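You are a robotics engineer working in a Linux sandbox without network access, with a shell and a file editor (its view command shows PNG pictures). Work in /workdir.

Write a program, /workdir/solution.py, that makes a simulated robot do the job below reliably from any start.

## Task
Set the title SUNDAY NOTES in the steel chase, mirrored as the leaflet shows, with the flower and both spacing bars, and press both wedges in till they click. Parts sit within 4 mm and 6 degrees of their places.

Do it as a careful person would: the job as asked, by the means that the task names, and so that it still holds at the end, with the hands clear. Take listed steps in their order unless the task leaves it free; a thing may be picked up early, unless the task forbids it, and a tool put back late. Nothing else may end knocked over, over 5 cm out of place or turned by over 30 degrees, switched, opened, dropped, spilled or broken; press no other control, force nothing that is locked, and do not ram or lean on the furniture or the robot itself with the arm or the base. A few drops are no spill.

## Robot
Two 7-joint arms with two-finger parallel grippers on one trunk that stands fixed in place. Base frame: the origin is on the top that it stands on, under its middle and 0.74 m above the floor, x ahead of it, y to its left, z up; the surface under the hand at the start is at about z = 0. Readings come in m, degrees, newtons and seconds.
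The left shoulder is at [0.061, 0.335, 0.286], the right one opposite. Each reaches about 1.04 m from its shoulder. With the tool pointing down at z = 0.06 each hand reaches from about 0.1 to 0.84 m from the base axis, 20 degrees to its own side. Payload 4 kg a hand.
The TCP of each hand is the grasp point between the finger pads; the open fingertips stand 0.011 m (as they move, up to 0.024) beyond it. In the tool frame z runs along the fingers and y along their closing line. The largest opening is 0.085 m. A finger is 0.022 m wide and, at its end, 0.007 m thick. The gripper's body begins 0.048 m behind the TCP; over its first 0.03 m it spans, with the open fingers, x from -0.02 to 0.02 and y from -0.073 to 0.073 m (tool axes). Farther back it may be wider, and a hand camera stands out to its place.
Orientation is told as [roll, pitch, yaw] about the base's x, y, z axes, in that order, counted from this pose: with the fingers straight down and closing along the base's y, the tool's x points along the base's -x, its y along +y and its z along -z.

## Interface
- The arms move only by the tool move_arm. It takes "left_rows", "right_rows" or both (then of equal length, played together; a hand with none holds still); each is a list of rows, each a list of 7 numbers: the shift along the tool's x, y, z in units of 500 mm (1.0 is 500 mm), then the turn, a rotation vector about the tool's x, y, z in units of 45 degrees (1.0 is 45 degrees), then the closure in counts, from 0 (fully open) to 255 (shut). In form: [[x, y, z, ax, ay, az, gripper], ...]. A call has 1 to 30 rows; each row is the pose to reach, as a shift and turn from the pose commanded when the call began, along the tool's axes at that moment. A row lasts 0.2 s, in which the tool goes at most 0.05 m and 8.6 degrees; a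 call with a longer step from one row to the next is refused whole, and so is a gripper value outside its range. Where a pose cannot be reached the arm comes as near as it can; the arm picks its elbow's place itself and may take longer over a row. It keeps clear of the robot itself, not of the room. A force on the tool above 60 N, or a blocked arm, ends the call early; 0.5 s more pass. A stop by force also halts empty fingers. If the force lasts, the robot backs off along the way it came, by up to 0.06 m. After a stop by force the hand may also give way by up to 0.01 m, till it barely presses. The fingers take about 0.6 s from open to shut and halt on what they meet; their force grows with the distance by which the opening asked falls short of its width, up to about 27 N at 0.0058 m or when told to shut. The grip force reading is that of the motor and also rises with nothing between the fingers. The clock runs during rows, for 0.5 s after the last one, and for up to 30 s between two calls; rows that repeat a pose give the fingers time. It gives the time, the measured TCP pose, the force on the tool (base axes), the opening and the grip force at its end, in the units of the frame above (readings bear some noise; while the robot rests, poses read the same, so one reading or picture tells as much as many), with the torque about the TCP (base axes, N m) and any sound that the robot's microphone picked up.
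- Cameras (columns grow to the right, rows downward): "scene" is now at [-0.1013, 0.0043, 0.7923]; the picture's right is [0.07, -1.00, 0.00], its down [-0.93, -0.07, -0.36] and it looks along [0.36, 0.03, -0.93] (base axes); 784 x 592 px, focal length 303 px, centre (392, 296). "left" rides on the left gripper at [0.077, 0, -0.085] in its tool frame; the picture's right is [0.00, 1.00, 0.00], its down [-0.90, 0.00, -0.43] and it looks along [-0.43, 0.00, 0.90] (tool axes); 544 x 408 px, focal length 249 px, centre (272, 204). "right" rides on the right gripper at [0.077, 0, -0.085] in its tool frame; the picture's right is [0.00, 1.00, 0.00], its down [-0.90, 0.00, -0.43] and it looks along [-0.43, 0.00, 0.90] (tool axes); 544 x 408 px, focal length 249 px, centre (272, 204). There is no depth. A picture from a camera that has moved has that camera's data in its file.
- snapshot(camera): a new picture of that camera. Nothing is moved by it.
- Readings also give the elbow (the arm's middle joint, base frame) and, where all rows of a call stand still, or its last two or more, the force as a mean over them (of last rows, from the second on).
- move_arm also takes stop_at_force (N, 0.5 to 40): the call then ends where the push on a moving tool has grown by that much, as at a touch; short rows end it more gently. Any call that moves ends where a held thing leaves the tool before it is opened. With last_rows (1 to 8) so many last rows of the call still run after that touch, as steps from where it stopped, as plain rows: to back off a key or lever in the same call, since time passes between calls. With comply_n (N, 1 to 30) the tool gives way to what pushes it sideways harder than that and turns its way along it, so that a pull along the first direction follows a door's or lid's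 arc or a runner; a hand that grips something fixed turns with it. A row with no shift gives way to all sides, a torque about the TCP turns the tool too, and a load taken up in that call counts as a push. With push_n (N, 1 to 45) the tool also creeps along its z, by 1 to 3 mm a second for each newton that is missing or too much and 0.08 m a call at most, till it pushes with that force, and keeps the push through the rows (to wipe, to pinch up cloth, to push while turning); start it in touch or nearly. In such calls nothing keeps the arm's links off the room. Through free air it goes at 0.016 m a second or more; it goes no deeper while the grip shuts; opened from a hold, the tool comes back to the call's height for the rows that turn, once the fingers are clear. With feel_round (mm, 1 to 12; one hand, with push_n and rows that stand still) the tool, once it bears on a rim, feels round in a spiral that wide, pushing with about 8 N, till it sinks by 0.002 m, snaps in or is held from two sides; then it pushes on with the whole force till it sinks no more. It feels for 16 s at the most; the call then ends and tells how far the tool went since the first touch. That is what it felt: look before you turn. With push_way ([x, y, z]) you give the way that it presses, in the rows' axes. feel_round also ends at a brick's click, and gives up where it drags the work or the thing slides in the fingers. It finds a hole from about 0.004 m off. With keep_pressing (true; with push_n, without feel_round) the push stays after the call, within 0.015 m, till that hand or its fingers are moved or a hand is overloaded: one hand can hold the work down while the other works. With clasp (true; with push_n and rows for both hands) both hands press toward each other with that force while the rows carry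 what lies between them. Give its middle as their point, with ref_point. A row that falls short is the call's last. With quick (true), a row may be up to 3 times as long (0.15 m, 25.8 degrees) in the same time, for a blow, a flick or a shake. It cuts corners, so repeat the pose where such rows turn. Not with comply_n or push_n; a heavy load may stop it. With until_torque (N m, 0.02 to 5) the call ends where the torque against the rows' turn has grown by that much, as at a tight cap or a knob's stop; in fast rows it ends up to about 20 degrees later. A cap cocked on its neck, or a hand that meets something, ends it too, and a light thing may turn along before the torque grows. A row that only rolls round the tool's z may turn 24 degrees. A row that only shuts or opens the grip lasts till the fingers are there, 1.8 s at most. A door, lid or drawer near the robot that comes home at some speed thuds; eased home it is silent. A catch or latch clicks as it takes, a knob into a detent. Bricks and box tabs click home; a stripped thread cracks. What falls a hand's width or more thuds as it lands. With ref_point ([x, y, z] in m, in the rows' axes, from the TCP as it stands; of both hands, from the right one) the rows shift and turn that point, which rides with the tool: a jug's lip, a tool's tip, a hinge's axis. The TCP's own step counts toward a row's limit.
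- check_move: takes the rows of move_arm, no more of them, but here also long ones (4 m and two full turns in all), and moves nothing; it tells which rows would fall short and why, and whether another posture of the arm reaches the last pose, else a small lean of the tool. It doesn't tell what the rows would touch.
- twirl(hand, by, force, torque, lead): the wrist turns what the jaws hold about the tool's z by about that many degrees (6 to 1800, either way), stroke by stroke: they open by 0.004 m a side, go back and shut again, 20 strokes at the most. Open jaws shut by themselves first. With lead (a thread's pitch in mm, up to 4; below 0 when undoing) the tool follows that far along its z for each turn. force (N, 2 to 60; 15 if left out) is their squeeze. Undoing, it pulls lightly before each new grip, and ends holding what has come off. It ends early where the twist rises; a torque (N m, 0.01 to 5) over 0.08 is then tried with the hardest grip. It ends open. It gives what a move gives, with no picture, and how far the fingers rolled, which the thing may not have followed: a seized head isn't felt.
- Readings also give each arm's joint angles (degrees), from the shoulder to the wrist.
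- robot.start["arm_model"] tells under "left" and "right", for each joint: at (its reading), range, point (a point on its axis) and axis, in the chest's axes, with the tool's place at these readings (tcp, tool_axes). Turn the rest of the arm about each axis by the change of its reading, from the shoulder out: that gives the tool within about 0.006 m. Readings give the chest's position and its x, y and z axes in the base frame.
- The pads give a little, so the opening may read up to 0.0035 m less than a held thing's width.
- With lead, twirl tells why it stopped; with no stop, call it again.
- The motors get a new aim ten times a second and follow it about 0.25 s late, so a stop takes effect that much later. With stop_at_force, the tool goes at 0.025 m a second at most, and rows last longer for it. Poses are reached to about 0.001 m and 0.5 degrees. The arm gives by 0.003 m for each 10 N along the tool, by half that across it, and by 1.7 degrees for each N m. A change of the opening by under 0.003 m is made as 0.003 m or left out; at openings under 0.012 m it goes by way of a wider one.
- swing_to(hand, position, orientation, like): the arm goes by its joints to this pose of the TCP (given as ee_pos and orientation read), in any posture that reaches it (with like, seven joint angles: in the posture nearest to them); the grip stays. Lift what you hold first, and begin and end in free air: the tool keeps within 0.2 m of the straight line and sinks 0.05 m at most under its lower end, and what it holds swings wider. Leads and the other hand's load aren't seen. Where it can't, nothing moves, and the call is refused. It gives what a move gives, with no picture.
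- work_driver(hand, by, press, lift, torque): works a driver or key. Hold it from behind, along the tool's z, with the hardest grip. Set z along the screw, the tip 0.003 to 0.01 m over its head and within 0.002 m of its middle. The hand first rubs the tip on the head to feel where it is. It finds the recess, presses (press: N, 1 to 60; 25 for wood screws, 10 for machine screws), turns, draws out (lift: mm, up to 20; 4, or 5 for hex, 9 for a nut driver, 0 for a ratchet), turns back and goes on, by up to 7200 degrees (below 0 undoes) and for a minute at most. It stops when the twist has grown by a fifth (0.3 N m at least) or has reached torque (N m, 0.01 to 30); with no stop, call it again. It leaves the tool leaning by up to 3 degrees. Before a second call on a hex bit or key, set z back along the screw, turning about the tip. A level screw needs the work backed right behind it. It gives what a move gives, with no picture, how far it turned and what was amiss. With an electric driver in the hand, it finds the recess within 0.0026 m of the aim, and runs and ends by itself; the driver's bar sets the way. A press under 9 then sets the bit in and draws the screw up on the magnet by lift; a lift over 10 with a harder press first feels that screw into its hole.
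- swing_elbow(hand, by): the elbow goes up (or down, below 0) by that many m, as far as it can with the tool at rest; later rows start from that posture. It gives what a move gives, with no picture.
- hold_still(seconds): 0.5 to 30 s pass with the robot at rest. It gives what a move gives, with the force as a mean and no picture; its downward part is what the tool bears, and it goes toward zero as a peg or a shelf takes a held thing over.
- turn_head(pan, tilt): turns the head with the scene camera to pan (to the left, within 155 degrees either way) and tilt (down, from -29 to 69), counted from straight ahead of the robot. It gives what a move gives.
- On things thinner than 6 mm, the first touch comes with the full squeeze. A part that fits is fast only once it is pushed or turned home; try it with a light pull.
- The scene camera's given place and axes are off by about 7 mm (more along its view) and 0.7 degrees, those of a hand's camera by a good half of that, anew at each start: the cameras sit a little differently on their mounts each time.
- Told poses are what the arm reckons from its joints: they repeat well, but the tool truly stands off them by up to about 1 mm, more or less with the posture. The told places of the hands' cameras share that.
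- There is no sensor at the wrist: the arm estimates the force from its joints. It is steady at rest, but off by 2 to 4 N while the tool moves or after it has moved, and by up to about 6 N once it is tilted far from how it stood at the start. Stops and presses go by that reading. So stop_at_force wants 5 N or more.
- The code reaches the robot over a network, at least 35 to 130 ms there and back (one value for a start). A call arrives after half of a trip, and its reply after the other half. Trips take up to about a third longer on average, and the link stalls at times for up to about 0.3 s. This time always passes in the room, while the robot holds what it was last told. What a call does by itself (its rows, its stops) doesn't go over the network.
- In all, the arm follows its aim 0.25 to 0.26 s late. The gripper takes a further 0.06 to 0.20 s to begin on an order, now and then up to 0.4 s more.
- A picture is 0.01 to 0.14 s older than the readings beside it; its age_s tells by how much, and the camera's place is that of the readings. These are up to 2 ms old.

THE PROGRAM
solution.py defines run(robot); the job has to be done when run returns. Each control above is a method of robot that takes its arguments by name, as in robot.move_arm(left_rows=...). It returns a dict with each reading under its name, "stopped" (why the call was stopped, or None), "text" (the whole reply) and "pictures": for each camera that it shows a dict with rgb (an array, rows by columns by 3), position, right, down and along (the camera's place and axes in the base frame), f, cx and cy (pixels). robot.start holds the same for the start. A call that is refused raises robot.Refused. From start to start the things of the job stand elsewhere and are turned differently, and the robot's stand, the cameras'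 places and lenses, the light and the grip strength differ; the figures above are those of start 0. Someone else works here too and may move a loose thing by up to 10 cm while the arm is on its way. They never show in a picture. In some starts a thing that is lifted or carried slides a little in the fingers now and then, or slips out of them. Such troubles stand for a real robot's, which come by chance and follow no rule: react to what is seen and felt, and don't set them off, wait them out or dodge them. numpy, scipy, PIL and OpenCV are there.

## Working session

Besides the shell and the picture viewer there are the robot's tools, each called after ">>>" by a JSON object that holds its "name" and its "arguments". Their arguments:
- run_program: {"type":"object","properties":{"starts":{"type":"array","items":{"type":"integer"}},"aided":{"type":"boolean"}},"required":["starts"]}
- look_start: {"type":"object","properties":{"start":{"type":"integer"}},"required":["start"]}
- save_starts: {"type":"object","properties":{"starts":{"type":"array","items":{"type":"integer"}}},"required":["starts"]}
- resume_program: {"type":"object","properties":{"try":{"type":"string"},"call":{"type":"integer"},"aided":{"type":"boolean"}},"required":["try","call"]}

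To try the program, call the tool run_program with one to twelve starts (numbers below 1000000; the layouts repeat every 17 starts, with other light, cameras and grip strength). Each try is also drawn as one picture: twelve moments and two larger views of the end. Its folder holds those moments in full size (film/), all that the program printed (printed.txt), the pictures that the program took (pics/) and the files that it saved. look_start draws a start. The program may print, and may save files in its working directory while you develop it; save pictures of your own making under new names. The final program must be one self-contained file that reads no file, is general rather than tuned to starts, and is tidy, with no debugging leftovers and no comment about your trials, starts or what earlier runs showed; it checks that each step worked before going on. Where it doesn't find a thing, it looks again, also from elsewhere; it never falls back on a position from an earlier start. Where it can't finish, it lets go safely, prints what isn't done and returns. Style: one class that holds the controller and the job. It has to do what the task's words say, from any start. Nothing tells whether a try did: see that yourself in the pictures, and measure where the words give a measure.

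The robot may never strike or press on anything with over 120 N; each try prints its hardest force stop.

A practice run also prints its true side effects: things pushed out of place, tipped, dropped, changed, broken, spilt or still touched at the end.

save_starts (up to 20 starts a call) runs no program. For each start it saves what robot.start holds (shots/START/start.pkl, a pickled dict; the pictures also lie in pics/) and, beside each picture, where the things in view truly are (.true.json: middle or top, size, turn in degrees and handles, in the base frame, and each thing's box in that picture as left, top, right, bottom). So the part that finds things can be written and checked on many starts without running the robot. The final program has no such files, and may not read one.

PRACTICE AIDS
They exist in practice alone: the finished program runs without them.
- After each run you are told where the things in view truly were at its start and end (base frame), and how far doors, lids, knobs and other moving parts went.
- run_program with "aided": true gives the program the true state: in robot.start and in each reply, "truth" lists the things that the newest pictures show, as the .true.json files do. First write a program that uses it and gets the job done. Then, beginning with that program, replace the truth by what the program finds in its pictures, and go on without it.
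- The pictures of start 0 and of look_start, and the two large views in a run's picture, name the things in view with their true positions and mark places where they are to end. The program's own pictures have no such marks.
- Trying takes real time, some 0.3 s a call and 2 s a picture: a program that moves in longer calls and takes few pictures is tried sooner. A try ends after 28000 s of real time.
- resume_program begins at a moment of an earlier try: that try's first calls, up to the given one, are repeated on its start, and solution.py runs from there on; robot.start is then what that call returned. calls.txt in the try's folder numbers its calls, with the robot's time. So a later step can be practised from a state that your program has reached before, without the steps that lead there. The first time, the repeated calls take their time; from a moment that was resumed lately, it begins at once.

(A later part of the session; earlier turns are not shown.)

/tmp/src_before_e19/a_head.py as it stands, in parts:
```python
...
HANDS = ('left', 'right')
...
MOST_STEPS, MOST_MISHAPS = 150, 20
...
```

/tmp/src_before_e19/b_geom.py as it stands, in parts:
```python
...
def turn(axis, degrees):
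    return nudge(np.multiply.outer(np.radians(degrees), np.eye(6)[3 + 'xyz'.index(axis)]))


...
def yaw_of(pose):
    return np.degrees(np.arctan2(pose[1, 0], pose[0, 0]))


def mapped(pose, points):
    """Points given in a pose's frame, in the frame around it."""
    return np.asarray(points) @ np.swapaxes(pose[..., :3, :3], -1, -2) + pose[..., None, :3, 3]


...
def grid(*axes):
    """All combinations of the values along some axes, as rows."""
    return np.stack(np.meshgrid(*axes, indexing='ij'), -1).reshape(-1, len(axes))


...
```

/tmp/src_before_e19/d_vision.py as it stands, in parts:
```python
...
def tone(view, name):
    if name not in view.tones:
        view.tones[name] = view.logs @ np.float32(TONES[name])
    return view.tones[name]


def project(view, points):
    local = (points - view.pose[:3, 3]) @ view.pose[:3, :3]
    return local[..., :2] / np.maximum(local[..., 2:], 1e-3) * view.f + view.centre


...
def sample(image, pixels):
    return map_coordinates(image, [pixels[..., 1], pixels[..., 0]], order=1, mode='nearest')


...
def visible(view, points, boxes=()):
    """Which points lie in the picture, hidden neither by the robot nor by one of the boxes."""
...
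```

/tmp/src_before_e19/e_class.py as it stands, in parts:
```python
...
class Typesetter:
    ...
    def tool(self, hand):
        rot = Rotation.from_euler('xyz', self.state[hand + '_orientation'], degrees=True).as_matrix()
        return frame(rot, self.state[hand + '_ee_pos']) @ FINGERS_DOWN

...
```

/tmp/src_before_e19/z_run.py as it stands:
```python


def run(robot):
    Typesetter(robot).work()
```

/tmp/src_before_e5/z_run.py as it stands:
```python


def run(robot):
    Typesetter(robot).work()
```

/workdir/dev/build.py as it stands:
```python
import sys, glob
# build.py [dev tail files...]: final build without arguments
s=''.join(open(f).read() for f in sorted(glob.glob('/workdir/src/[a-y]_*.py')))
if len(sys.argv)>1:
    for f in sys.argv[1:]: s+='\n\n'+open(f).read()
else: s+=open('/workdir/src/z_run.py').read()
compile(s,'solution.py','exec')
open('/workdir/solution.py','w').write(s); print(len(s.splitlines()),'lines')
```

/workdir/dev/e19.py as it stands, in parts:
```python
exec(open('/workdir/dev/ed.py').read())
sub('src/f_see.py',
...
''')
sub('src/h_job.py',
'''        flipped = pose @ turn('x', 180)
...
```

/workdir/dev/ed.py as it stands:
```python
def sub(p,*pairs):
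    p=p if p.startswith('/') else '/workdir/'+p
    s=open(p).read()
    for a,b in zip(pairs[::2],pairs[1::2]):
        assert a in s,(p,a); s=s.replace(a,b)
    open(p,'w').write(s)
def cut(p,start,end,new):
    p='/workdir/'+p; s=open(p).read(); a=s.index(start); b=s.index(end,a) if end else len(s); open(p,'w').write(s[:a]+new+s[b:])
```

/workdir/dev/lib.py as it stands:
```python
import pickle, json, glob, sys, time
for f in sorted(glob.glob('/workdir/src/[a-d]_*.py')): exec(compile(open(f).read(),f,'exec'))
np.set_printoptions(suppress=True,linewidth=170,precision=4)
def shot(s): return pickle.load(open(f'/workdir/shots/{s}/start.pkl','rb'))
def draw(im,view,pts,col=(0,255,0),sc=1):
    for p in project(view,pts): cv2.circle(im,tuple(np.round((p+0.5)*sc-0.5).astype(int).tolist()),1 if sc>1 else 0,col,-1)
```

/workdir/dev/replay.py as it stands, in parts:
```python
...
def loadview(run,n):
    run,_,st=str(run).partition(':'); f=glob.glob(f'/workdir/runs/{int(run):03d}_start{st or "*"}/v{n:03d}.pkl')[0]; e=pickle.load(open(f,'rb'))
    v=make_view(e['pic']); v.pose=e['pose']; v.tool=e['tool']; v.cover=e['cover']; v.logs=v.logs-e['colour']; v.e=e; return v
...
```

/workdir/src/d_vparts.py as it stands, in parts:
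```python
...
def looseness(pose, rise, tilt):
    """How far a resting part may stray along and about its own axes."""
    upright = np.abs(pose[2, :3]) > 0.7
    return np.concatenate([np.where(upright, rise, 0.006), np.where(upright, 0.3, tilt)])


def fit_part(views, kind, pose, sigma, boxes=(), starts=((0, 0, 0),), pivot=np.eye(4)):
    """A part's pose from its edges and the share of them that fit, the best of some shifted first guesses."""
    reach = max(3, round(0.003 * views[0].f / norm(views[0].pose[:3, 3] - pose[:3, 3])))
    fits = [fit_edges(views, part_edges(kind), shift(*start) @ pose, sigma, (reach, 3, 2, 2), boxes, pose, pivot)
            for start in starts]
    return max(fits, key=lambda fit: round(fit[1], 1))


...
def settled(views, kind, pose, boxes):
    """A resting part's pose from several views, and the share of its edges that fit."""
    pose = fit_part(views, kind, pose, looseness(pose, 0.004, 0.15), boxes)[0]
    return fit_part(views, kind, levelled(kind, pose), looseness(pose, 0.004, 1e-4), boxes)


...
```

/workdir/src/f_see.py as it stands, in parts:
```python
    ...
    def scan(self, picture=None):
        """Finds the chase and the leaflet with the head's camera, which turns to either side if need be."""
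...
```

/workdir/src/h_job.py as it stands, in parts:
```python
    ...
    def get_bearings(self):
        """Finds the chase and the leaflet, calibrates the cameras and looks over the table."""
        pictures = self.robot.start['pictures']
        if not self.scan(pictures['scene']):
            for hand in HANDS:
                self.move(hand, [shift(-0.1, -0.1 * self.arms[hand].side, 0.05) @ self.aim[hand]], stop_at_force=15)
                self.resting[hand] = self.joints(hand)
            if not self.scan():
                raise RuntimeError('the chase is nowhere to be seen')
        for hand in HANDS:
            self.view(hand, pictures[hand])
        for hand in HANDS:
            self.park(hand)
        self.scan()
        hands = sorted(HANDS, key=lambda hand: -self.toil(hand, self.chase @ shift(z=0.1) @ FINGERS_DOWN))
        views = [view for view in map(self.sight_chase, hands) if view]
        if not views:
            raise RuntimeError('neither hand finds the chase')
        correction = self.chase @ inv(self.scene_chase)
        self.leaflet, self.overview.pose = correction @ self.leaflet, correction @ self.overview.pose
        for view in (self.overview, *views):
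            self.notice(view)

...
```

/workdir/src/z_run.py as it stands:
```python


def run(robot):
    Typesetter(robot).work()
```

>>> {"name": "run_program", "arguments": {"starts": [73,75], "aided": true}}

```text
start 73: the program ran to its end; ended at 100 s after 64 calls; force stops 0; side effects: none; picture: runs/039_start73/film.png
truly, at the start (base frame, m): letter s block middle [0.304, -0.089, 0.012], turned -135.0 degrees; letter u block middle [0.911, -0.065, 0.012], turned 60.0 degrees; letter n block middle [0.578, 0.047, 0.016], turned 98.0 degrees; letter d block middle [0.709, 0.169, 0.012], turned -137.0 degrees; letter a block middle [0.646, 0.162, 0.012], turned 92.0 degrees; letter y block middle [0.503, -0.093, 0.012], turned 108.0 degrees; spacing bar middle [0.907, -0.127, 0.007], turned -174.0 degrees; letter n block middle [0.727, 0.292, 0.012], turned -43.0 degrees; letter o block middle [0.451, -0.08, 0.012], turned -161.0 degrees; letter t block middle [0.436, 0.236, 0.012], turned 148.0 degrees; letter e block middle [0.893, 0.021, 0.017], turned 109.0 degrees; letter s block middle [1.016, 0.064, 0.012], turned 89.0 degrees; flower block middle [0.248, 0.12, 0.017], turned 37.0 degrees; spacing bar middle [0.163, -0.073, 0.007], turned 58.0 degrees; locking wedge middle [0.366, -0.143, 0.009], turned 128.0 degrees; locking wedge middle [0.65, -0.083, 0.009], turned 99.0 degrees
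truly, at the end (base frame, m): letter s block middle [0.304, -0.089, 0.012], turned -135.0 degrees; letter u block middle [0.911, -0.065, 0.012], turned 60.0 degrees; letter n block middle [0.578, 0.047, 0.016], turned 98.0 degrees; letter d block middle [0.709, 0.169, 0.012], turned -137.0 degrees; letter a block middle [0.646, 0.162, 0.012], turned 92.0 degrees; letter y block middle [0.503, -0.093, 0.012], turned 108.0 degrees; spacing bar middle [0.907, -0.127, 0.007], turned -174.0 degrees; letter n block middle [0.727, 0.292, 0.012], turned -43.0 degrees; letter o block middle [0.451, -0.08, 0.012], turned -161.0 degrees; letter t block middle [0.436, 0.236, 0.012], turned 148.0 degrees; letter e block middle [0.893, 0.021, 0.017], turned 109.0 degrees; letter s block middle [1.016, 0.064, 0.012], turned 89.0 degrees; flower block middle [0.248, 0.12, 0.017], turned 37.0 degrees; spacing bar middle [0.163, -0.073, 0.007], turned 58.0 degrees; locking wedge middle [0.366, -0.143, 0.009], turned 128.0 degrees; locking wedge middle [0.65, -0.083, 0.009], turned 99.0 degrees
Trouble: the arm fell short
Trouble: forced recover
Trouble: forced recover
Trouble: forced recover
Trouble: forced recover
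Trouble: forced recover
Trouble: forced recover
Trouble: forced recover
Trouble: forced recover
Trouble: forced recover
Trouble: forced recover
Trouble: forced recover
Trouble: forced recover
Trouble: forced recover
Trouble: forced recover
Trouble: forced recover
Trouble: forced recover
Trouble: forced recover
Trouble: forced recover
Trouble: forced recover
Not set: S, U, N, D, A, Y, spacing bar, N, O, T, E, S, flower, spacing bar, wedge, wedge
truth of 0 worst mm/yaw/tilt  clicks 0
seated 0 time  100 pictures 20 cpu 22

start 75: the program ran to its end; ended at 109 s after 73 calls; force stops 0; side effects: none; picture: runs/039_start75/film.png
truly, at the start (base frame, m): letter s block middle [0.215, -0.091, 0.012], turned 85.0 degrees; letter u block middle [0.484, -0.053, 0.012], turned -82.0 degrees; letter n block middle [0.038, 0.13, 0.012], turned 36.0 degrees; letter d block middle [0.712, 0.233, 0.012], turned 7.0 degrees; letter a block middle [0.944, 0.031, 0.012], turned 152.0 degrees; letter y block middle [0.221, -0.143, 0.012], turned -95.0 degrees; spacing bar middle [0.843, -0.178, 0.007], turned -61.0 degrees; letter n block middle [0.668, -0.085, 0.015], turned -148.0 degrees; letter o block middle [0.101, -0.071, 0.012], turned -64.0 degrees; letter t block middle [0.537, 0.022, 0.016], turned 37.0 degrees; letter e block middle [0.719, 0.083, 0.017], turned 111.0 degrees; letter s block middle [0.776, 0.046, 0.017], turned 112.0 degrees; flower block middle [0.252, 0.207, 0.012], turned -111.0 degrees; spacing bar middle [0.374, -0.067, 0.007], turned 72.0 degrees; locking wedge middle [0.567, -0.097, 0.009], turned -56.0 degrees; locking wedge middle [0.471, 0.21, 0.009], turned 122.0 degrees
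truly, at the end (base frame, m): letter s block middle [0.215, -0.091, 0.012], turned 85.0 degrees; letter u block middle [0.484, -0.053, 0.012], turned -82.0 degrees; letter n block middle [0.038, 0.13, 0.012], turned 36.0 degrees; letter d block middle [0.712, 0.233, 0.012], turned 7.0 degrees; letter a block middle [0.944, 0.031, 0.012], turned 152.0 degrees; letter y block middle [0.221, -0.143, 0.012], turned -95.0 degrees; spacing bar middle [0.843, -0.178, 0.007], turned -61.0 degrees; letter n block middle [0.668, -0.085, 0.015], turned -148.0 degrees; letter o block middle [0.101, -0.071, 0.012], turned -64.0 degrees; letter t block middle [0.537, 0.022, 0.016], turned 37.0 degrees; letter e block middle [0.719, 0.083, 0.017], turned 111.0 degrees; letter s block middle [0.776, 0.046, 0.017], turned 112.0 degrees; flower block middle [0.252, 0.207, 0.012], turned -111.0 degrees; spacing bar middle [0.377, -0.068, 0.007], turned 74.0 degrees; locking wedge middle [0.567, -0.097, 0.009], turned -56.0 degrees; locking wedge middle [0.471, 0.21, 0.009], turned 122.0 degrees
Trouble: the bar is not in the left hand
Trouble: forced recover
Trouble: forced recover
Trouble: forced recover
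Trouble: forced recover
Trouble: forced recover
Trouble: forced recover
Trouble: forced recover
Trouble: forced recover
Trouble: forced recover
Trouble: forced recover
Trouble: forced recover
Trouble: forced recover
Trouble: forced recover
Trouble: forced recover
Trouble: forced recover
Trouble: forced recover
Trouble: forced recover
Trouble: forced recover
Trouble: forced recover
Not set: S, U, N, D, A, Y, spacing bar, N, O, T, E, S, flower, spacing bar, wedge, wedge
truth of 0 worst mm/yaw/tilt  clicks 0
seated 0 time  109 pictures 21 cpu 22
```

```bash
cd /workdir; for s in 73 75; do grep -v "forced" runs/039_start$s/trace.txt | cut -c1-260; echo; done
```

```text
  25   swing  left 5 s
  28   swing  right 4 s
  39   v7 chase [ 0. -0.  0.] -0.00
  43   swing  left 4 s
  47   swing  right 4 s
  56   v10 chase [ 0. -0.  0.] 0.00
  56   v5: wedge? wedge? block? block? block? block? block? block? block? block? block? block? block? block? bar? bar?
  56   v7: wedge? wedge? block? block? block? block? block? block? block? block? block? bar? bar? A N D? block?
  56   v10: wedge? wedge? O block? block? Y block? block? block? block? block? bar? bar? block? A N D?
  56 examine N [19.6 -0.3  7.4] 0
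  61   v11: wedge wedge? O block? block? Y block? block? block? block? block? bar? bar? block? A N D?
  70   PUZZLE v11-14 N -> N False [15.5 -7.9  9.4] [-0.0, -0.0, 1.0] tilt 0 ('true', 'N', array([ -4.1, -26.7,   3. ]), 0) cpu 3
  70 examine N [15.5 -7.9  9.4] 1
  75   v15: wedge wedge? O block? block? Y block? block? block? block? block? bar? bar? block? A N D
  83   PUZZLE v15-18 N -> block True [  6.1 -17.9   4.7] [0.96, -0.0, 0.27] tilt 74 ('true', 'N', array([ -4.1, -26.7,   3. ]), 0) cpu 3
  90 take block right [  6.1 -17.9   4.7] ROLL lean 19 cost 1.2
  90   v19: wedge wedge? O block? block? Y block? block? block? block? block? bar? bar? block? A block D block? block? block?
     short: [-8.9 -1.4 -6.6] [ 48.6  84.4   6.9   2.   16.3 111.4  54.9] [-0.3  2.1 -0.7] [('right hand out of reach, approached as far as the arm can', 'row 2 (row 2: joint 4 at its end (1 is at the shoulder); short by 0.011 m and 6.0 degrees)')]
  95 TROUBLE RuntimeError: the arm fell short ['advance', 'take', 'take', 'go']
  95 inspect v20 0 -> 0 [] worst mm 0.0 yaw 0.0 share 0.00 match 0.00
 100   swing  right 5 s

  25   swing  left 6 s
  28   swing  right 3 s
  38   v7 chase [-0. -0.  0.] 0.02
  42   swing  right 4 s
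  54   v5: wedge? wedge? block? block? block? block? block? block? block? block? block? block? block? block? bar? bar?
  54   v7: wedge wedge? block? N block? block? U T block? E block? block? block? block? bar? bar?
  54 examine T [-38.8  25.8  -1.1] 0
  60   v11: wedge? block? N block? block? block? E block? block? block? block? bar? bar? wedge U T
  60 examine bar [108.6  48.5  -4.7] 0
  63   v12: wedge? block? N block? block? block? E block? Y block? block? bar bar? wedge U T S
  71   PUZZLE v12-15 bar -> bar False [106.3  54.2  -6.8] [-0.0, -0.0, 1.0] tilt 0 ('true', 'bar', array([92.7, 79.4, -9.5]), 0) cpu 3
  71 examine bar [106.3  54.2  -6.8] 1
  76   v16: wedge? block? N block? block? E block? Y block? block? bar bar? wedge U T S block?
  84   PUZZLE v16-19 bar -> bar True [100.9  67.1   1. ] [-0.0, -1.0, -0.0] tilt 90 ('true', 'bar', array([92.7, 79.4, -9.5]), 0) cpu 3
  93 take bar left [100.9  67.1   1. ] MOVE lean 0 cost 1.8
  93   v20: wedge? block? N block? block? E block? Y block? block? bar bar? wedge U T S block?
  99 TROUBLE RuntimeError: the bar is not in the left hand ['advance', 'take', 'take', 'check_grip']
 100    ! move_arm stopped in row 5 (left hand): the force on the tool changed by as much 
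 109   swing  left 4 s
```

View /workdir/runs/039_start75/film.png

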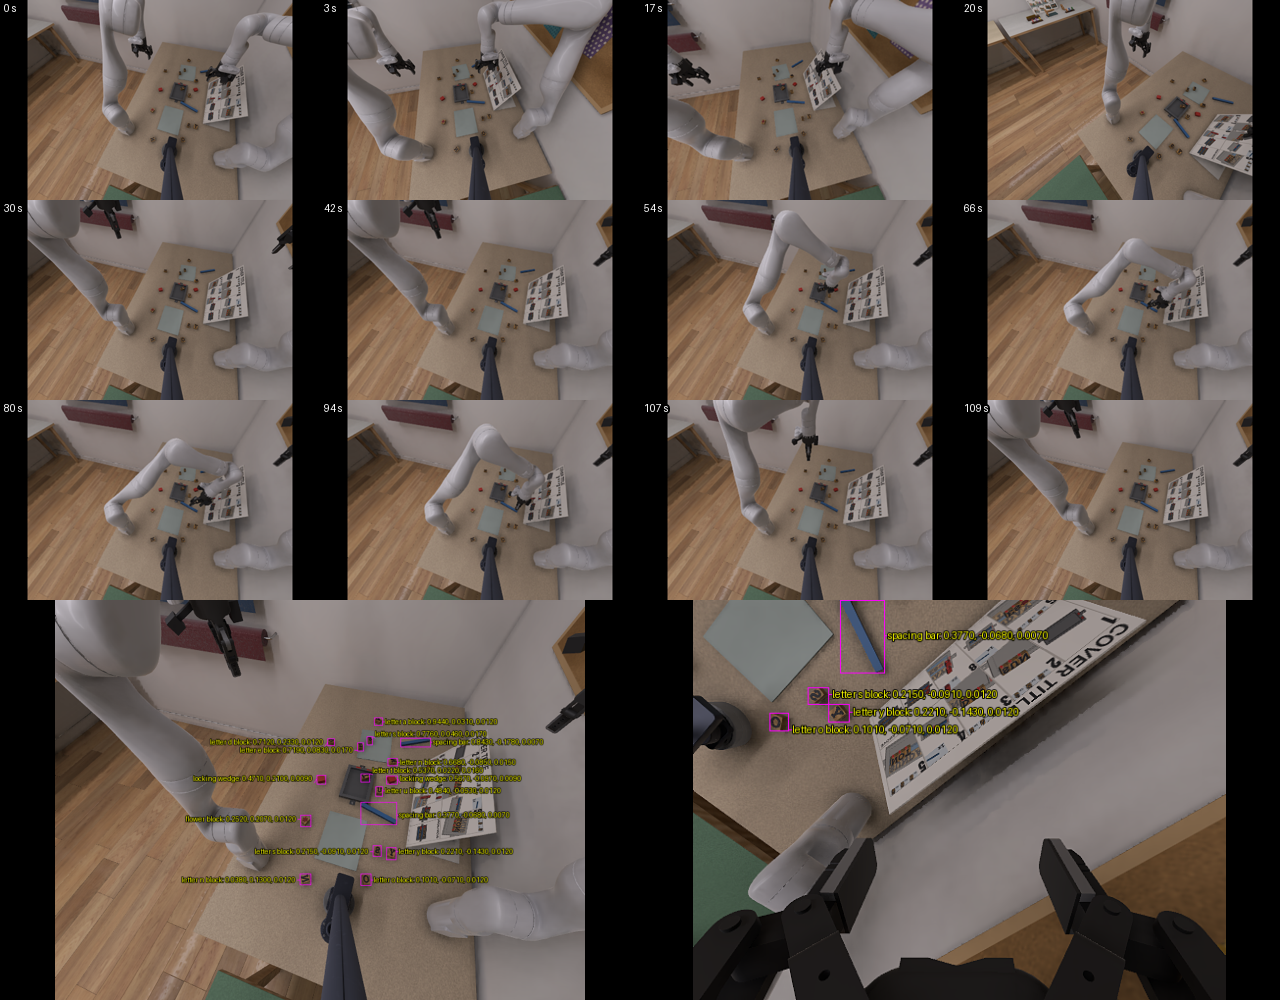

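```bash
cd /workdir; cat > dev/e20.py <<'E'
exec(open('/workdir/dev/ed.py').read())
sub('src/h_job.py',
'''        if not self.scan(pictures['scene']):
            for hand in HANDS:
''','''        if not self.scan(pictures['scene']):
            pictures = dict.fromkeys(HANDS)
            for hand in HANDS:
''')
E
python dev/e20.py; cat > dev/fallback.py <<'E'
CALLS=[0]
def find_chase(view,_f=find_chase):
    CALLS[0]+=1
    return None if CALLS[0] in (1,2,3,4,6,8) else _f(view)
class Fall(DEV):
    def set_part(self,hand):
        if self.seated==2:
            self.mishaps=MOST_MISHAPS; raise RuntimeError('forced')
        super().set_part(hand)
    def recover(self):
        if self.mishaps>=MOST_MISHAPS: raise RuntimeError('forced recover')
        super().recover()
DEV=Fall
E
python dev/build.py dev/trace.py dev/fallback.py
```

```text
2156 lines
```

>>> {"name": "run_program", "arguments": {"starts": [73,75,76], "aided": true}}

```text
start 73: the program ran to its end; ended at 219 s after 150 calls; force stops 0; side effects: none; picture: runs/040_start73/film.png
truly, at the start (base frame, m): letter s block middle [0.304, -0.089, 0.012], turned -135.0 degrees; letter u block middle [0.911, -0.065, 0.012], turned 60.0 degrees; letter n block middle [0.578, 0.047, 0.016], turned 98.0 degrees; letter d block middle [0.709, 0.169, 0.012], turned -137.0 degrees; letter a block middle [0.646, 0.162, 0.012], turned 92.0 degrees; letter y block middle [0.503, -0.093, 0.012], turned 108.0 degrees; spacing bar middle [0.907, -0.127, 0.007], turned -174.0 degrees; letter n block middle [0.727, 0.292, 0.012], turned -43.0 degrees; letter o block middle [0.451, -0.08, 0.012], turned -161.0 degrees; letter t block middle [0.436, 0.236, 0.012], turned 148.0 degrees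; letter e block middle [0.893, 0.021, 0.017], turned 109.0 degrees; letter s block middle [1.016, 0.064, 0.012], turned 89.0 degrees; flower block middle [0.248, 0.12, 0.017], turned 37.0 degrees; spacing bar middle [0.163, -0.073, 0.007], turned 58.0 degrees; locking wedge middle [0.366, -0.143, 0.009], turned 128.0 degrees; locking wedge middle [0.65, -0.083, 0.009], turned 99.0 degrees
truly, at the end (base frame, m): letter s block middle [0.532, 0.011, 0.016], turned 0.0 degrees; letter u block middle [0.555, 0.01, 0.016], turned -180.0 degrees; letter n block middle [0.46, 0.116, 0.012], turned 90.0 degrees; letter d block middle [0.709, 0.169, 0.012], turned -137.0 degrees; letter a block middle [0.646, 0.162, 0.012], turned 92.0 degrees; letter y block middle [0.503, -0.093, 0.012], turned 108.0 degrees; spacing bar middle [0.907, -0.127, 0.007], turned -174.0 degrees; letter n block middle [0.727, 0.292, 0.012], turned -43.0 degrees; letter o block middle [0.451, -0.08, 0.012], turned -161.0 degrees; letter t block middle [0.436, 0.236, 0.012], turned 148.0 degrees; letter e block middle [0.893, 0.021, 0.017], turned 109.0 degrees; letter s block middle [1.016, 0.064, 0.012], turned 89.0 degrees; flower block middle [0.248, 0.12, 0.017], turned 37.0 degrees; spacing bar middle [0.163, -0.073, 0.007], turned 58.0 degrees; locking wedge middle [0.366, -0.143, 0.009], turned 128.0 degrees; locking wedge middle [0.65, -0.083, 0.009], turned 99.0 degrees
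Trouble: forced
Trouble: forced recover
Not set: N, D, A, Y, spacing bar, N, O, T, E, S, flower, spacing bar, wedge, wedge
truth of 2 worst mm/yaw/tilt [2.7 0.3 0. ] clicks 0
seated 2 time  219 pictures 34 cpu 27

start 75: the program ran to its end; ended at 232 s after 169 calls; force stops 0; side effects: none; picture: runs/040_start75/film.png
truly, at the start (base frame, m): letter s block middle [0.215, -0.091, 0.012], turned 85.0 degrees; letter u block middle [0.484, -0.053, 0.012], turned -82.0 degrees; letter n block middle [0.038, 0.13, 0.012], turned 36.0 degrees; letter d block middle [0.712, 0.233, 0.012], turned 7.0 degrees; letter a block middle [0.944, 0.031, 0.012], turned 152.0 degrees; letter y block middle [0.221, -0.143, 0.012], turned -95.0 degrees; spacing bar middle [0.843, -0.178, 0.007], turned -61.0 degrees; letter n block middle [0.668, -0.085, 0.015], turned -148.0 degrees; letter o block middle [0.101, -0.071, 0.012], turned -64.0 degrees; letter t block middle [0.537, 0.022, 0.016], turned 37.0 degrees; letter e block middle [0.719, 0.083, 0.017], turned 111.0 degrees; letter s block middle [0.776, 0.046, 0.017], turned 112.0 degrees; flower block middle [0.252, 0.207, 0.012], turned -111.0 degrees; spacing bar middle [0.374, -0.067, 0.007], turned 72.0 degrees; locking wedge middle [0.567, -0.097, 0.009], turned -56.0 degrees; locking wedge middle [0.471, 0.21, 0.009], turned 122.0 degrees
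truly, at the end (base frame, m): letter s block middle [0.434, 0.011, 0.016], turned -180.0 degrees; letter u block middle [0.455, 0.011, 0.016], turned -180.0 degrees; letter n block middle [0.038, 0.13, 0.012], turned 36.0 degrees; letter d block middle [0.712, 0.233, 0.012], turned 7.0 degrees; letter a block middle [0.944, 0.031, 0.012], turned 152.0 degrees; letter y block middle [0.221, -0.143, 0.012], turned -95.0 degrees; spacing bar middle [0.843, -0.178, 0.007], turned -61.0 degrees; letter n block middle [0.669, -0.085, 0.015], turned -149.0 degrees; letter o block middle [0.101, -0.071, 0.012], turned -64.0 degrees; letter t block middle [0.291, 0.009, 0.017], turned 30.0 degrees; letter e block middle [0.719, 0.083, 0.017], turned 111.0 degrees; letter s block middle [0.776, 0.046, 0.017], turned 112.0 degrees; flower block middle [0.252, 0.207, 0.012], turned -111.0 degrees; spacing bar middle [0.429, 0.15, 0.007], turned 0.0 degrees; locking wedge middle [0.567, -0.097, 0.009], turned -56.0 degrees; locking wedge middle [0.471, 0.21, 0.009], turned 122.0 degrees
Trouble: the T is not in the left hand
Trouble: forced
Trouble: forced recover
Not set: N, D, A, Y, spacing bar, N, O, T, E, S, flower, spacing bar, wedge, wedge
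truth of 2 worst mm/yaw/tilt [1.9 0.3 0. ] clicks 0
seated 2 time  232 pictures 40 cpu 35

start 76: the program ran to its end; ended at 175 s after 119 calls; force stops 0; side effects: none; picture: runs/040_start76/film.png
truly, at the start (base frame, m): letter s block middle [0.164, -0.047, 0.012], turned 82.0 degrees; letter u block middle [0.429, 0.102, 0.012], turned 83.0 degrees; letter n block middle [0.25, 0.004, 0.016], turned -22.0 degrees; letter d block middle [0.223, 0.487, 0.015], turned -77.0 degrees; letter a block middle [0.325, 0.176, 0.012], turned -96.0 degrees; letter y block middle [0.464, -0.067, 0.012], turned -25.0 degrees; spacing bar middle [0.525, 0.368, 0.007], turned 125.0 degrees; letter n block middle [0.312, 0.279, 0.015], turned -136.0 degrees; letter o block middle [0.403, -0.105, 0.012], turned 42.0 degrees; letter t block middle [0.387, -0.049, 0.012], turned -28.0 degrees; letter e block middle [0.423, 0.173, 0.012], turned -133.0 degrees; letter s block middle [0.161, 0.326, 0.015], turned 168.0 degrees; flower block middle [0.101, -0.115, 0.012], turned -137.0 degrees; spacing bar middle [0.449, -0.256, 0.007], turned 114.0 degrees; locking wedge middle [0.371, 0.038, 0.009], turned 18.0 degrees; locking wedge middle [0.103, 0.065, 0.009], turned 41.0 degrees
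truly, at the end (base frame, m): letter s block middle [0.289, -0.018, 0.016], turned -90.0 degrees; letter u block middle [0.29, 0.003, 0.016], turned -90.0 degrees; letter n block middle [0.325, -0.089, 0.012], turned 0.0 degrees; letter d block middle [0.223, 0.487, 0.015], turned -77.0 degrees; letter a block middle [0.325, 0.176, 0.012], turned -96.0 degrees; letter y block middle [0.464, -0.067, 0.012], turned -25.0 degrees; spacing bar middle [0.525, 0.368, 0.007], turned 125.0 degrees; letter n block middle [0.312, 0.279, 0.015], turned -136.0 degrees; letter o block middle [0.403, -0.105, 0.012], turned 42.0 degrees; letter t block middle [0.387, -0.049, 0.012], turned -28.0 degrees; letter e block middle [0.423, 0.173, 0.012], turned -133.0 degrees; letter s block middle [0.161, 0.326, 0.015], turned 168.0 degrees; flower block middle [0.101, -0.115, 0.012], turned -137.0 degrees; spacing bar middle [0.449, -0.256, 0.007], turned 114.0 degrees; locking wedge middle [0.371, 0.038, 0.009], turned 18.0 degrees; locking wedge middle [0.103, 0.065, 0.009], turned 41.0 degrees
Trouble: forced
Trouble: forced recover
Not set: N, D, A, Y, spacing bar, N, O, T, E, S, flower, spacing bar, wedge, wedge
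truth of 2 worst mm/yaw/tilt [0.7 0.1 0. ] clicks 0
seated 2 time  175 pictures 28 cpu 21
```

```bash
cd /workdir; cat src/a_headglyphs.py | cut -c1-200; grep -B8 -A3 "T is not in" runs/040_start75/trace.txt | cut -c1-160
```

```text
# Outlines of the raised signs as seen from above, in tenths of a millimetre; holes follow after a slash.
OUTLINES = {
    'S': '4,132 -18,130 -45,117 -68,87 -79,86 -79,77 -79,38 -74,35 -29,35 -26,62 -9,76 11,75 21,64 24,52 16,38 -45,14 '
         '-60,-2 -70,-19 -76,-42 -75,-73 -63,-102 -44,-120 -24,-129 -4,-132 18,-130 45,-117 68,-87 79,-86 79,-77 '
         '79,-38 74,-35 29,-35 26,-62 9,-76 -11,-75 -21,-64 -24,-52 -16,-38 45,-14 60,2 70,19 76,42 75,73 63,102 '
         '44,120 24,129',
    'U': '-97,132 -101,126 -101,83 -83,80 -83,-35 -77,-66 -66,-91 -48,-114 -21,-130 12,-132 36,-123 59,-104 76,-69 '
         '83,-35 83,80 101,83 101,129 92,132 18,131 14,128 15,86 17,81 32,81 35,74 35,-40 27,-63 12,-73 -5,-76 -26,-66 '
         '-35,-40 -35,74 -32,81 -17,81 -15,86 -14,128 -18,131',
    'N': '109,130 68,131 43,130 -38,-23 -44,11 -44,80 -25,83 -25,126 -30,131 -108,131 -108,83 -93,79 -91,74 -91,-131 '
         '-44,-131 21,-9 39,20 43,14 43,-78 26,-82 26,-131 108,-131 108,-84 91,-81 91,79 109,83',
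    'D': '-27,124 -60,98 -76,74 -90,43 -96,-11 -83,-63 -62,-95 -41,-114 -19,-127 8,-132 90,-132 94,-128 94,-90 92,-82 '
         '81,-81 77,-77 76,15 77,79 94,83 94,128 90,132 7,132 / 12,80 23,78 29,69 29,-70 19,-82 -14,-71 -26,-60 '
         '-37,-40 -45,-8 -42,23 -30,57 -15,70',
    'A': '-28,131 -35,108 -84,-73 -88,-80 -101,-83 -102,-127 -98,-131 -19,-131 -20,-81 -39,-79 -32,-50 -29,-47 31,-47 '
         '39,-79 20,-81 19,-131 98,-131 102,-127 101,-83 88,-80 84,-73 30,126 27,131 / -3,53 6,48 14,25 17,0 -18,-1 '
         '-13,28',
    'Y': '-103,131 -103,83 -84,80 -25,-21 -25,-80 -49,-81 -49,-131 49,-131 49,-81 25,-80 25,-21 84,79 103,82 103,131 '
         '10,132 6,126 4,86 21,74 3,34 -3,33 -22,74 -4,86 -6,126 -10,132',
    'O': '-12,131 -30,126 -53,114 -81,82 -98,35 -101,-19 -90,-63 -70,-95 -50,-115 -30,-126 -12,-131 12,-131 30,-126 '
         '53,-114 81,-82 98,-35 101,19 90,63 70,95 50,115 30,126 12,131 / -3,77 14,74 31,63 46,39 53,10 51,-25 38,-53 '
         '22,-70 3,-77 -14,-74 -31,-63 -46,-39 -53,-10 -51,25 -38,53 -22,70',
    'T': '-99,131 -97,49 -48,49 -47,80 -31,80 -26,75 -24,-81 -47,-83 -47,-132 47,-132 47,-83 24,-81 26,75 31,80 47,80 '
         '48,49 97,49 99,131',
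    'E': '-85,132 -87,38 -38,38 -35,75 -33,77 5,79 14,74 14,28 -28,26 -28,-20 -25,-26 14,-27 14,-72 7,-79 -33,-77 '
         '-35,-75 -38,-38 -87,-38 -85,-132 84,-132 86,-126 86,-80 64,-78 64,78 85,80 87,132',
    '*': '-56,102 -66,94 -72,78 -65,36 -95,28 -110,18 -117,4 -114,-13 -98,-27 -65,-37 -72,-78 -66,-94 -56,-102 '
         '-42,-105 -26,-98 0,-74 26,-98 42,-105 56,-102 66,-94 72,-78 65,-36 95,-28 110,-18 117,-4 114,13 98,27 65,37 '
         '72,78 66,94 56,102 42,105 26,98 0,74 -26,98 -42,105',
}
  49   v8: wedge? wedge? block? block? block? block? block? block? block? block? block? block? block? block? bar? bar?
  49   v10: wedge wedge? block? N block? U block? T block? E block? block? block? block? bar? bar?
  49   v11: wedge wedge? block? N block? U block? T block? E block? block? block? block? bar? bar?
  49 examine T [-37.2  23.7  13.9] 0
  54   v12: wedge wedge? block? N block? U block? T block? E block? block? block? block? bar? bar?
  62   PUZZLE v12-15 T -> T True [-36.4  23.2  14.5] [-0.0, -0.0, 1.0] tilt 0 ('true', 'T', array([-37.1,  23.5,  15.3]), 0) cpu 2
  70 take T left [-36.4  23.2  14.5] MOVE lean 0 cost 0.4
  70   v16: wedge wedge? block? N block? U block? T block? E block? block? block? block? bar? bar? bar?
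  76 TROUBLE RuntimeError: the T is not in the left hand ['advance', 'take', 'take', 'check_grip']
  78 examine bar [128.  117.4   6.7] 0
  84   v18: wedge wedge? block? N block? U block? Y E block? S block? block? bar? bar T?
  91   PUZZLE v18-21 bar -> bar True [126.8 111.2   6.5] [-0.0, -0.0, 1.0] tilt 0 ('true', 'bar', array([126.4, 111.6,   6.3]), 0) cpu 3
```

```bash
cd /workdir; cat > dev/t46.py <<'E'
import sys,re,os; sys.argv=['x']
exec(open('/workdir/dev/replay.py').read())
TN={'letter s block':'S','letter o block':'O','flower block':'*','letter n block':'N'}
acc={k:[] for k in TN.values()}
for d in sorted(glob.glob('/workdir/runs/026*')+glob.glob('/workdir/runs/03[04]*')):
    tr=open(d+'/trace.txt').read(); r=d.split('/')[-1]; run='%d:%s'%(int(r[:3]),r[9:])
    T=json.load(open('/workdir/shots/%s/pics/000_scene.true.json'%r[9:]))['things']
    for k,n in re.findall(r'take ([SO*N]) .* SET .*\n.*\n.*taken True v(\d+)',tr):
        n=int(n); vs=[loadview(run,n-1),loadview(run,n)]; e=vs[1].e
        part=min([p for p in e['parts'] if p.kind==k],key=lambda p:norm(p.pose[:3,3]-vs[1].tool[:3,3]))
        pose,share=settled(vs,k,part.pose,[])
        t=[t for t in T if TN.get(t['name'])==k and norm(t['centre']-pose[:3,3])<0.004 and t['tilt']<3]
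        if not t: continue
        dy=(yaw_of(pose)-t[0]['yaw'])%360
        if min(dy,360-dy)>3:
            if abs(dy-180)>3: continue
            pose=pose@turn('z',180)
        for v in vs:
            p=fit_part([v],k,pose,looseness(pose,0.0005,0.002))[0]
            P=grid(np.arange(-170,171)*1e-4,np.arange(-140,141)*1e-4,[0.0115])[:,[1,0,2]]
            if visible(v,mapped(p,P[::50])).mean()<1: continue
            im=sample(tone(v,'light'),project(v,mapped(p,P))).reshape(341,281); lo,hi=np.percentile(im[20:-20,50:-50],[15,85])
            acc[k].append(np.clip((im-lo)/(hi-lo),-.2,1.2))
rows=[]
for k,a in acc.items():
    m=np.mean(a,0)[::-1]; print(k,len(a)); rows.append(np.vstack([m,0.5+(m-m[::-1,::-1])]))
cv2.imwrite('/workdir/dev/m1.png',np.uint8(255*np.hstack(rows).clip(0,1)))
E
python dev/t46.py
```

```text
S 118
O 60
* 58
N 120
```

View /workdir/dev/m1.png

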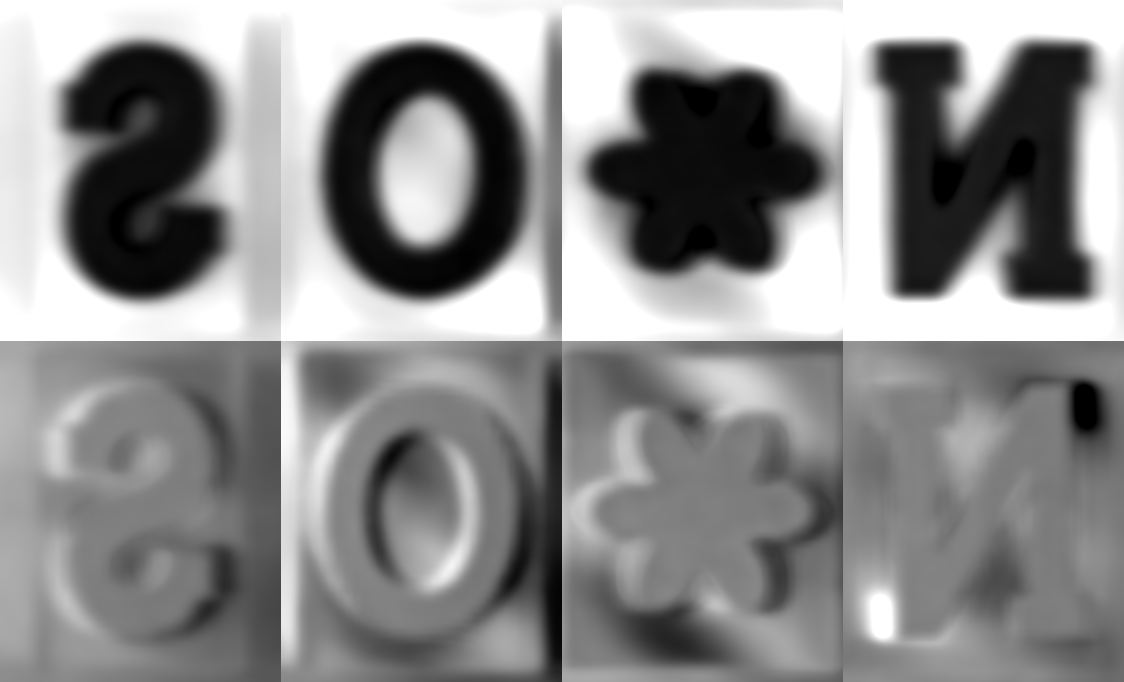

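```bash
cd /workdir; awk '$2+0>=68 && $2+0<=80 || /7[0-9]\.[0-9] s/' runs/040_start75/calls.txt | cut -c1-200 | head -14; python dev/build.py dev/trace.py
```

```text
43 69.8 s move_arm
44 69.9 s snapshot
45 71.5 s move_arm
46 71.6 s snapshot
47 72.4 s move_arm
48 74.3 s move_arm
49 75.7 s move_arm
50 77.0 s move_arm
51 78.2 s move_arm
52 78.8 s check_move
120 170.2 s move_arm
121 170.2 s snapshot
122 171.9 s move_arm
123 173.8 s move_arm
2141 lines
```

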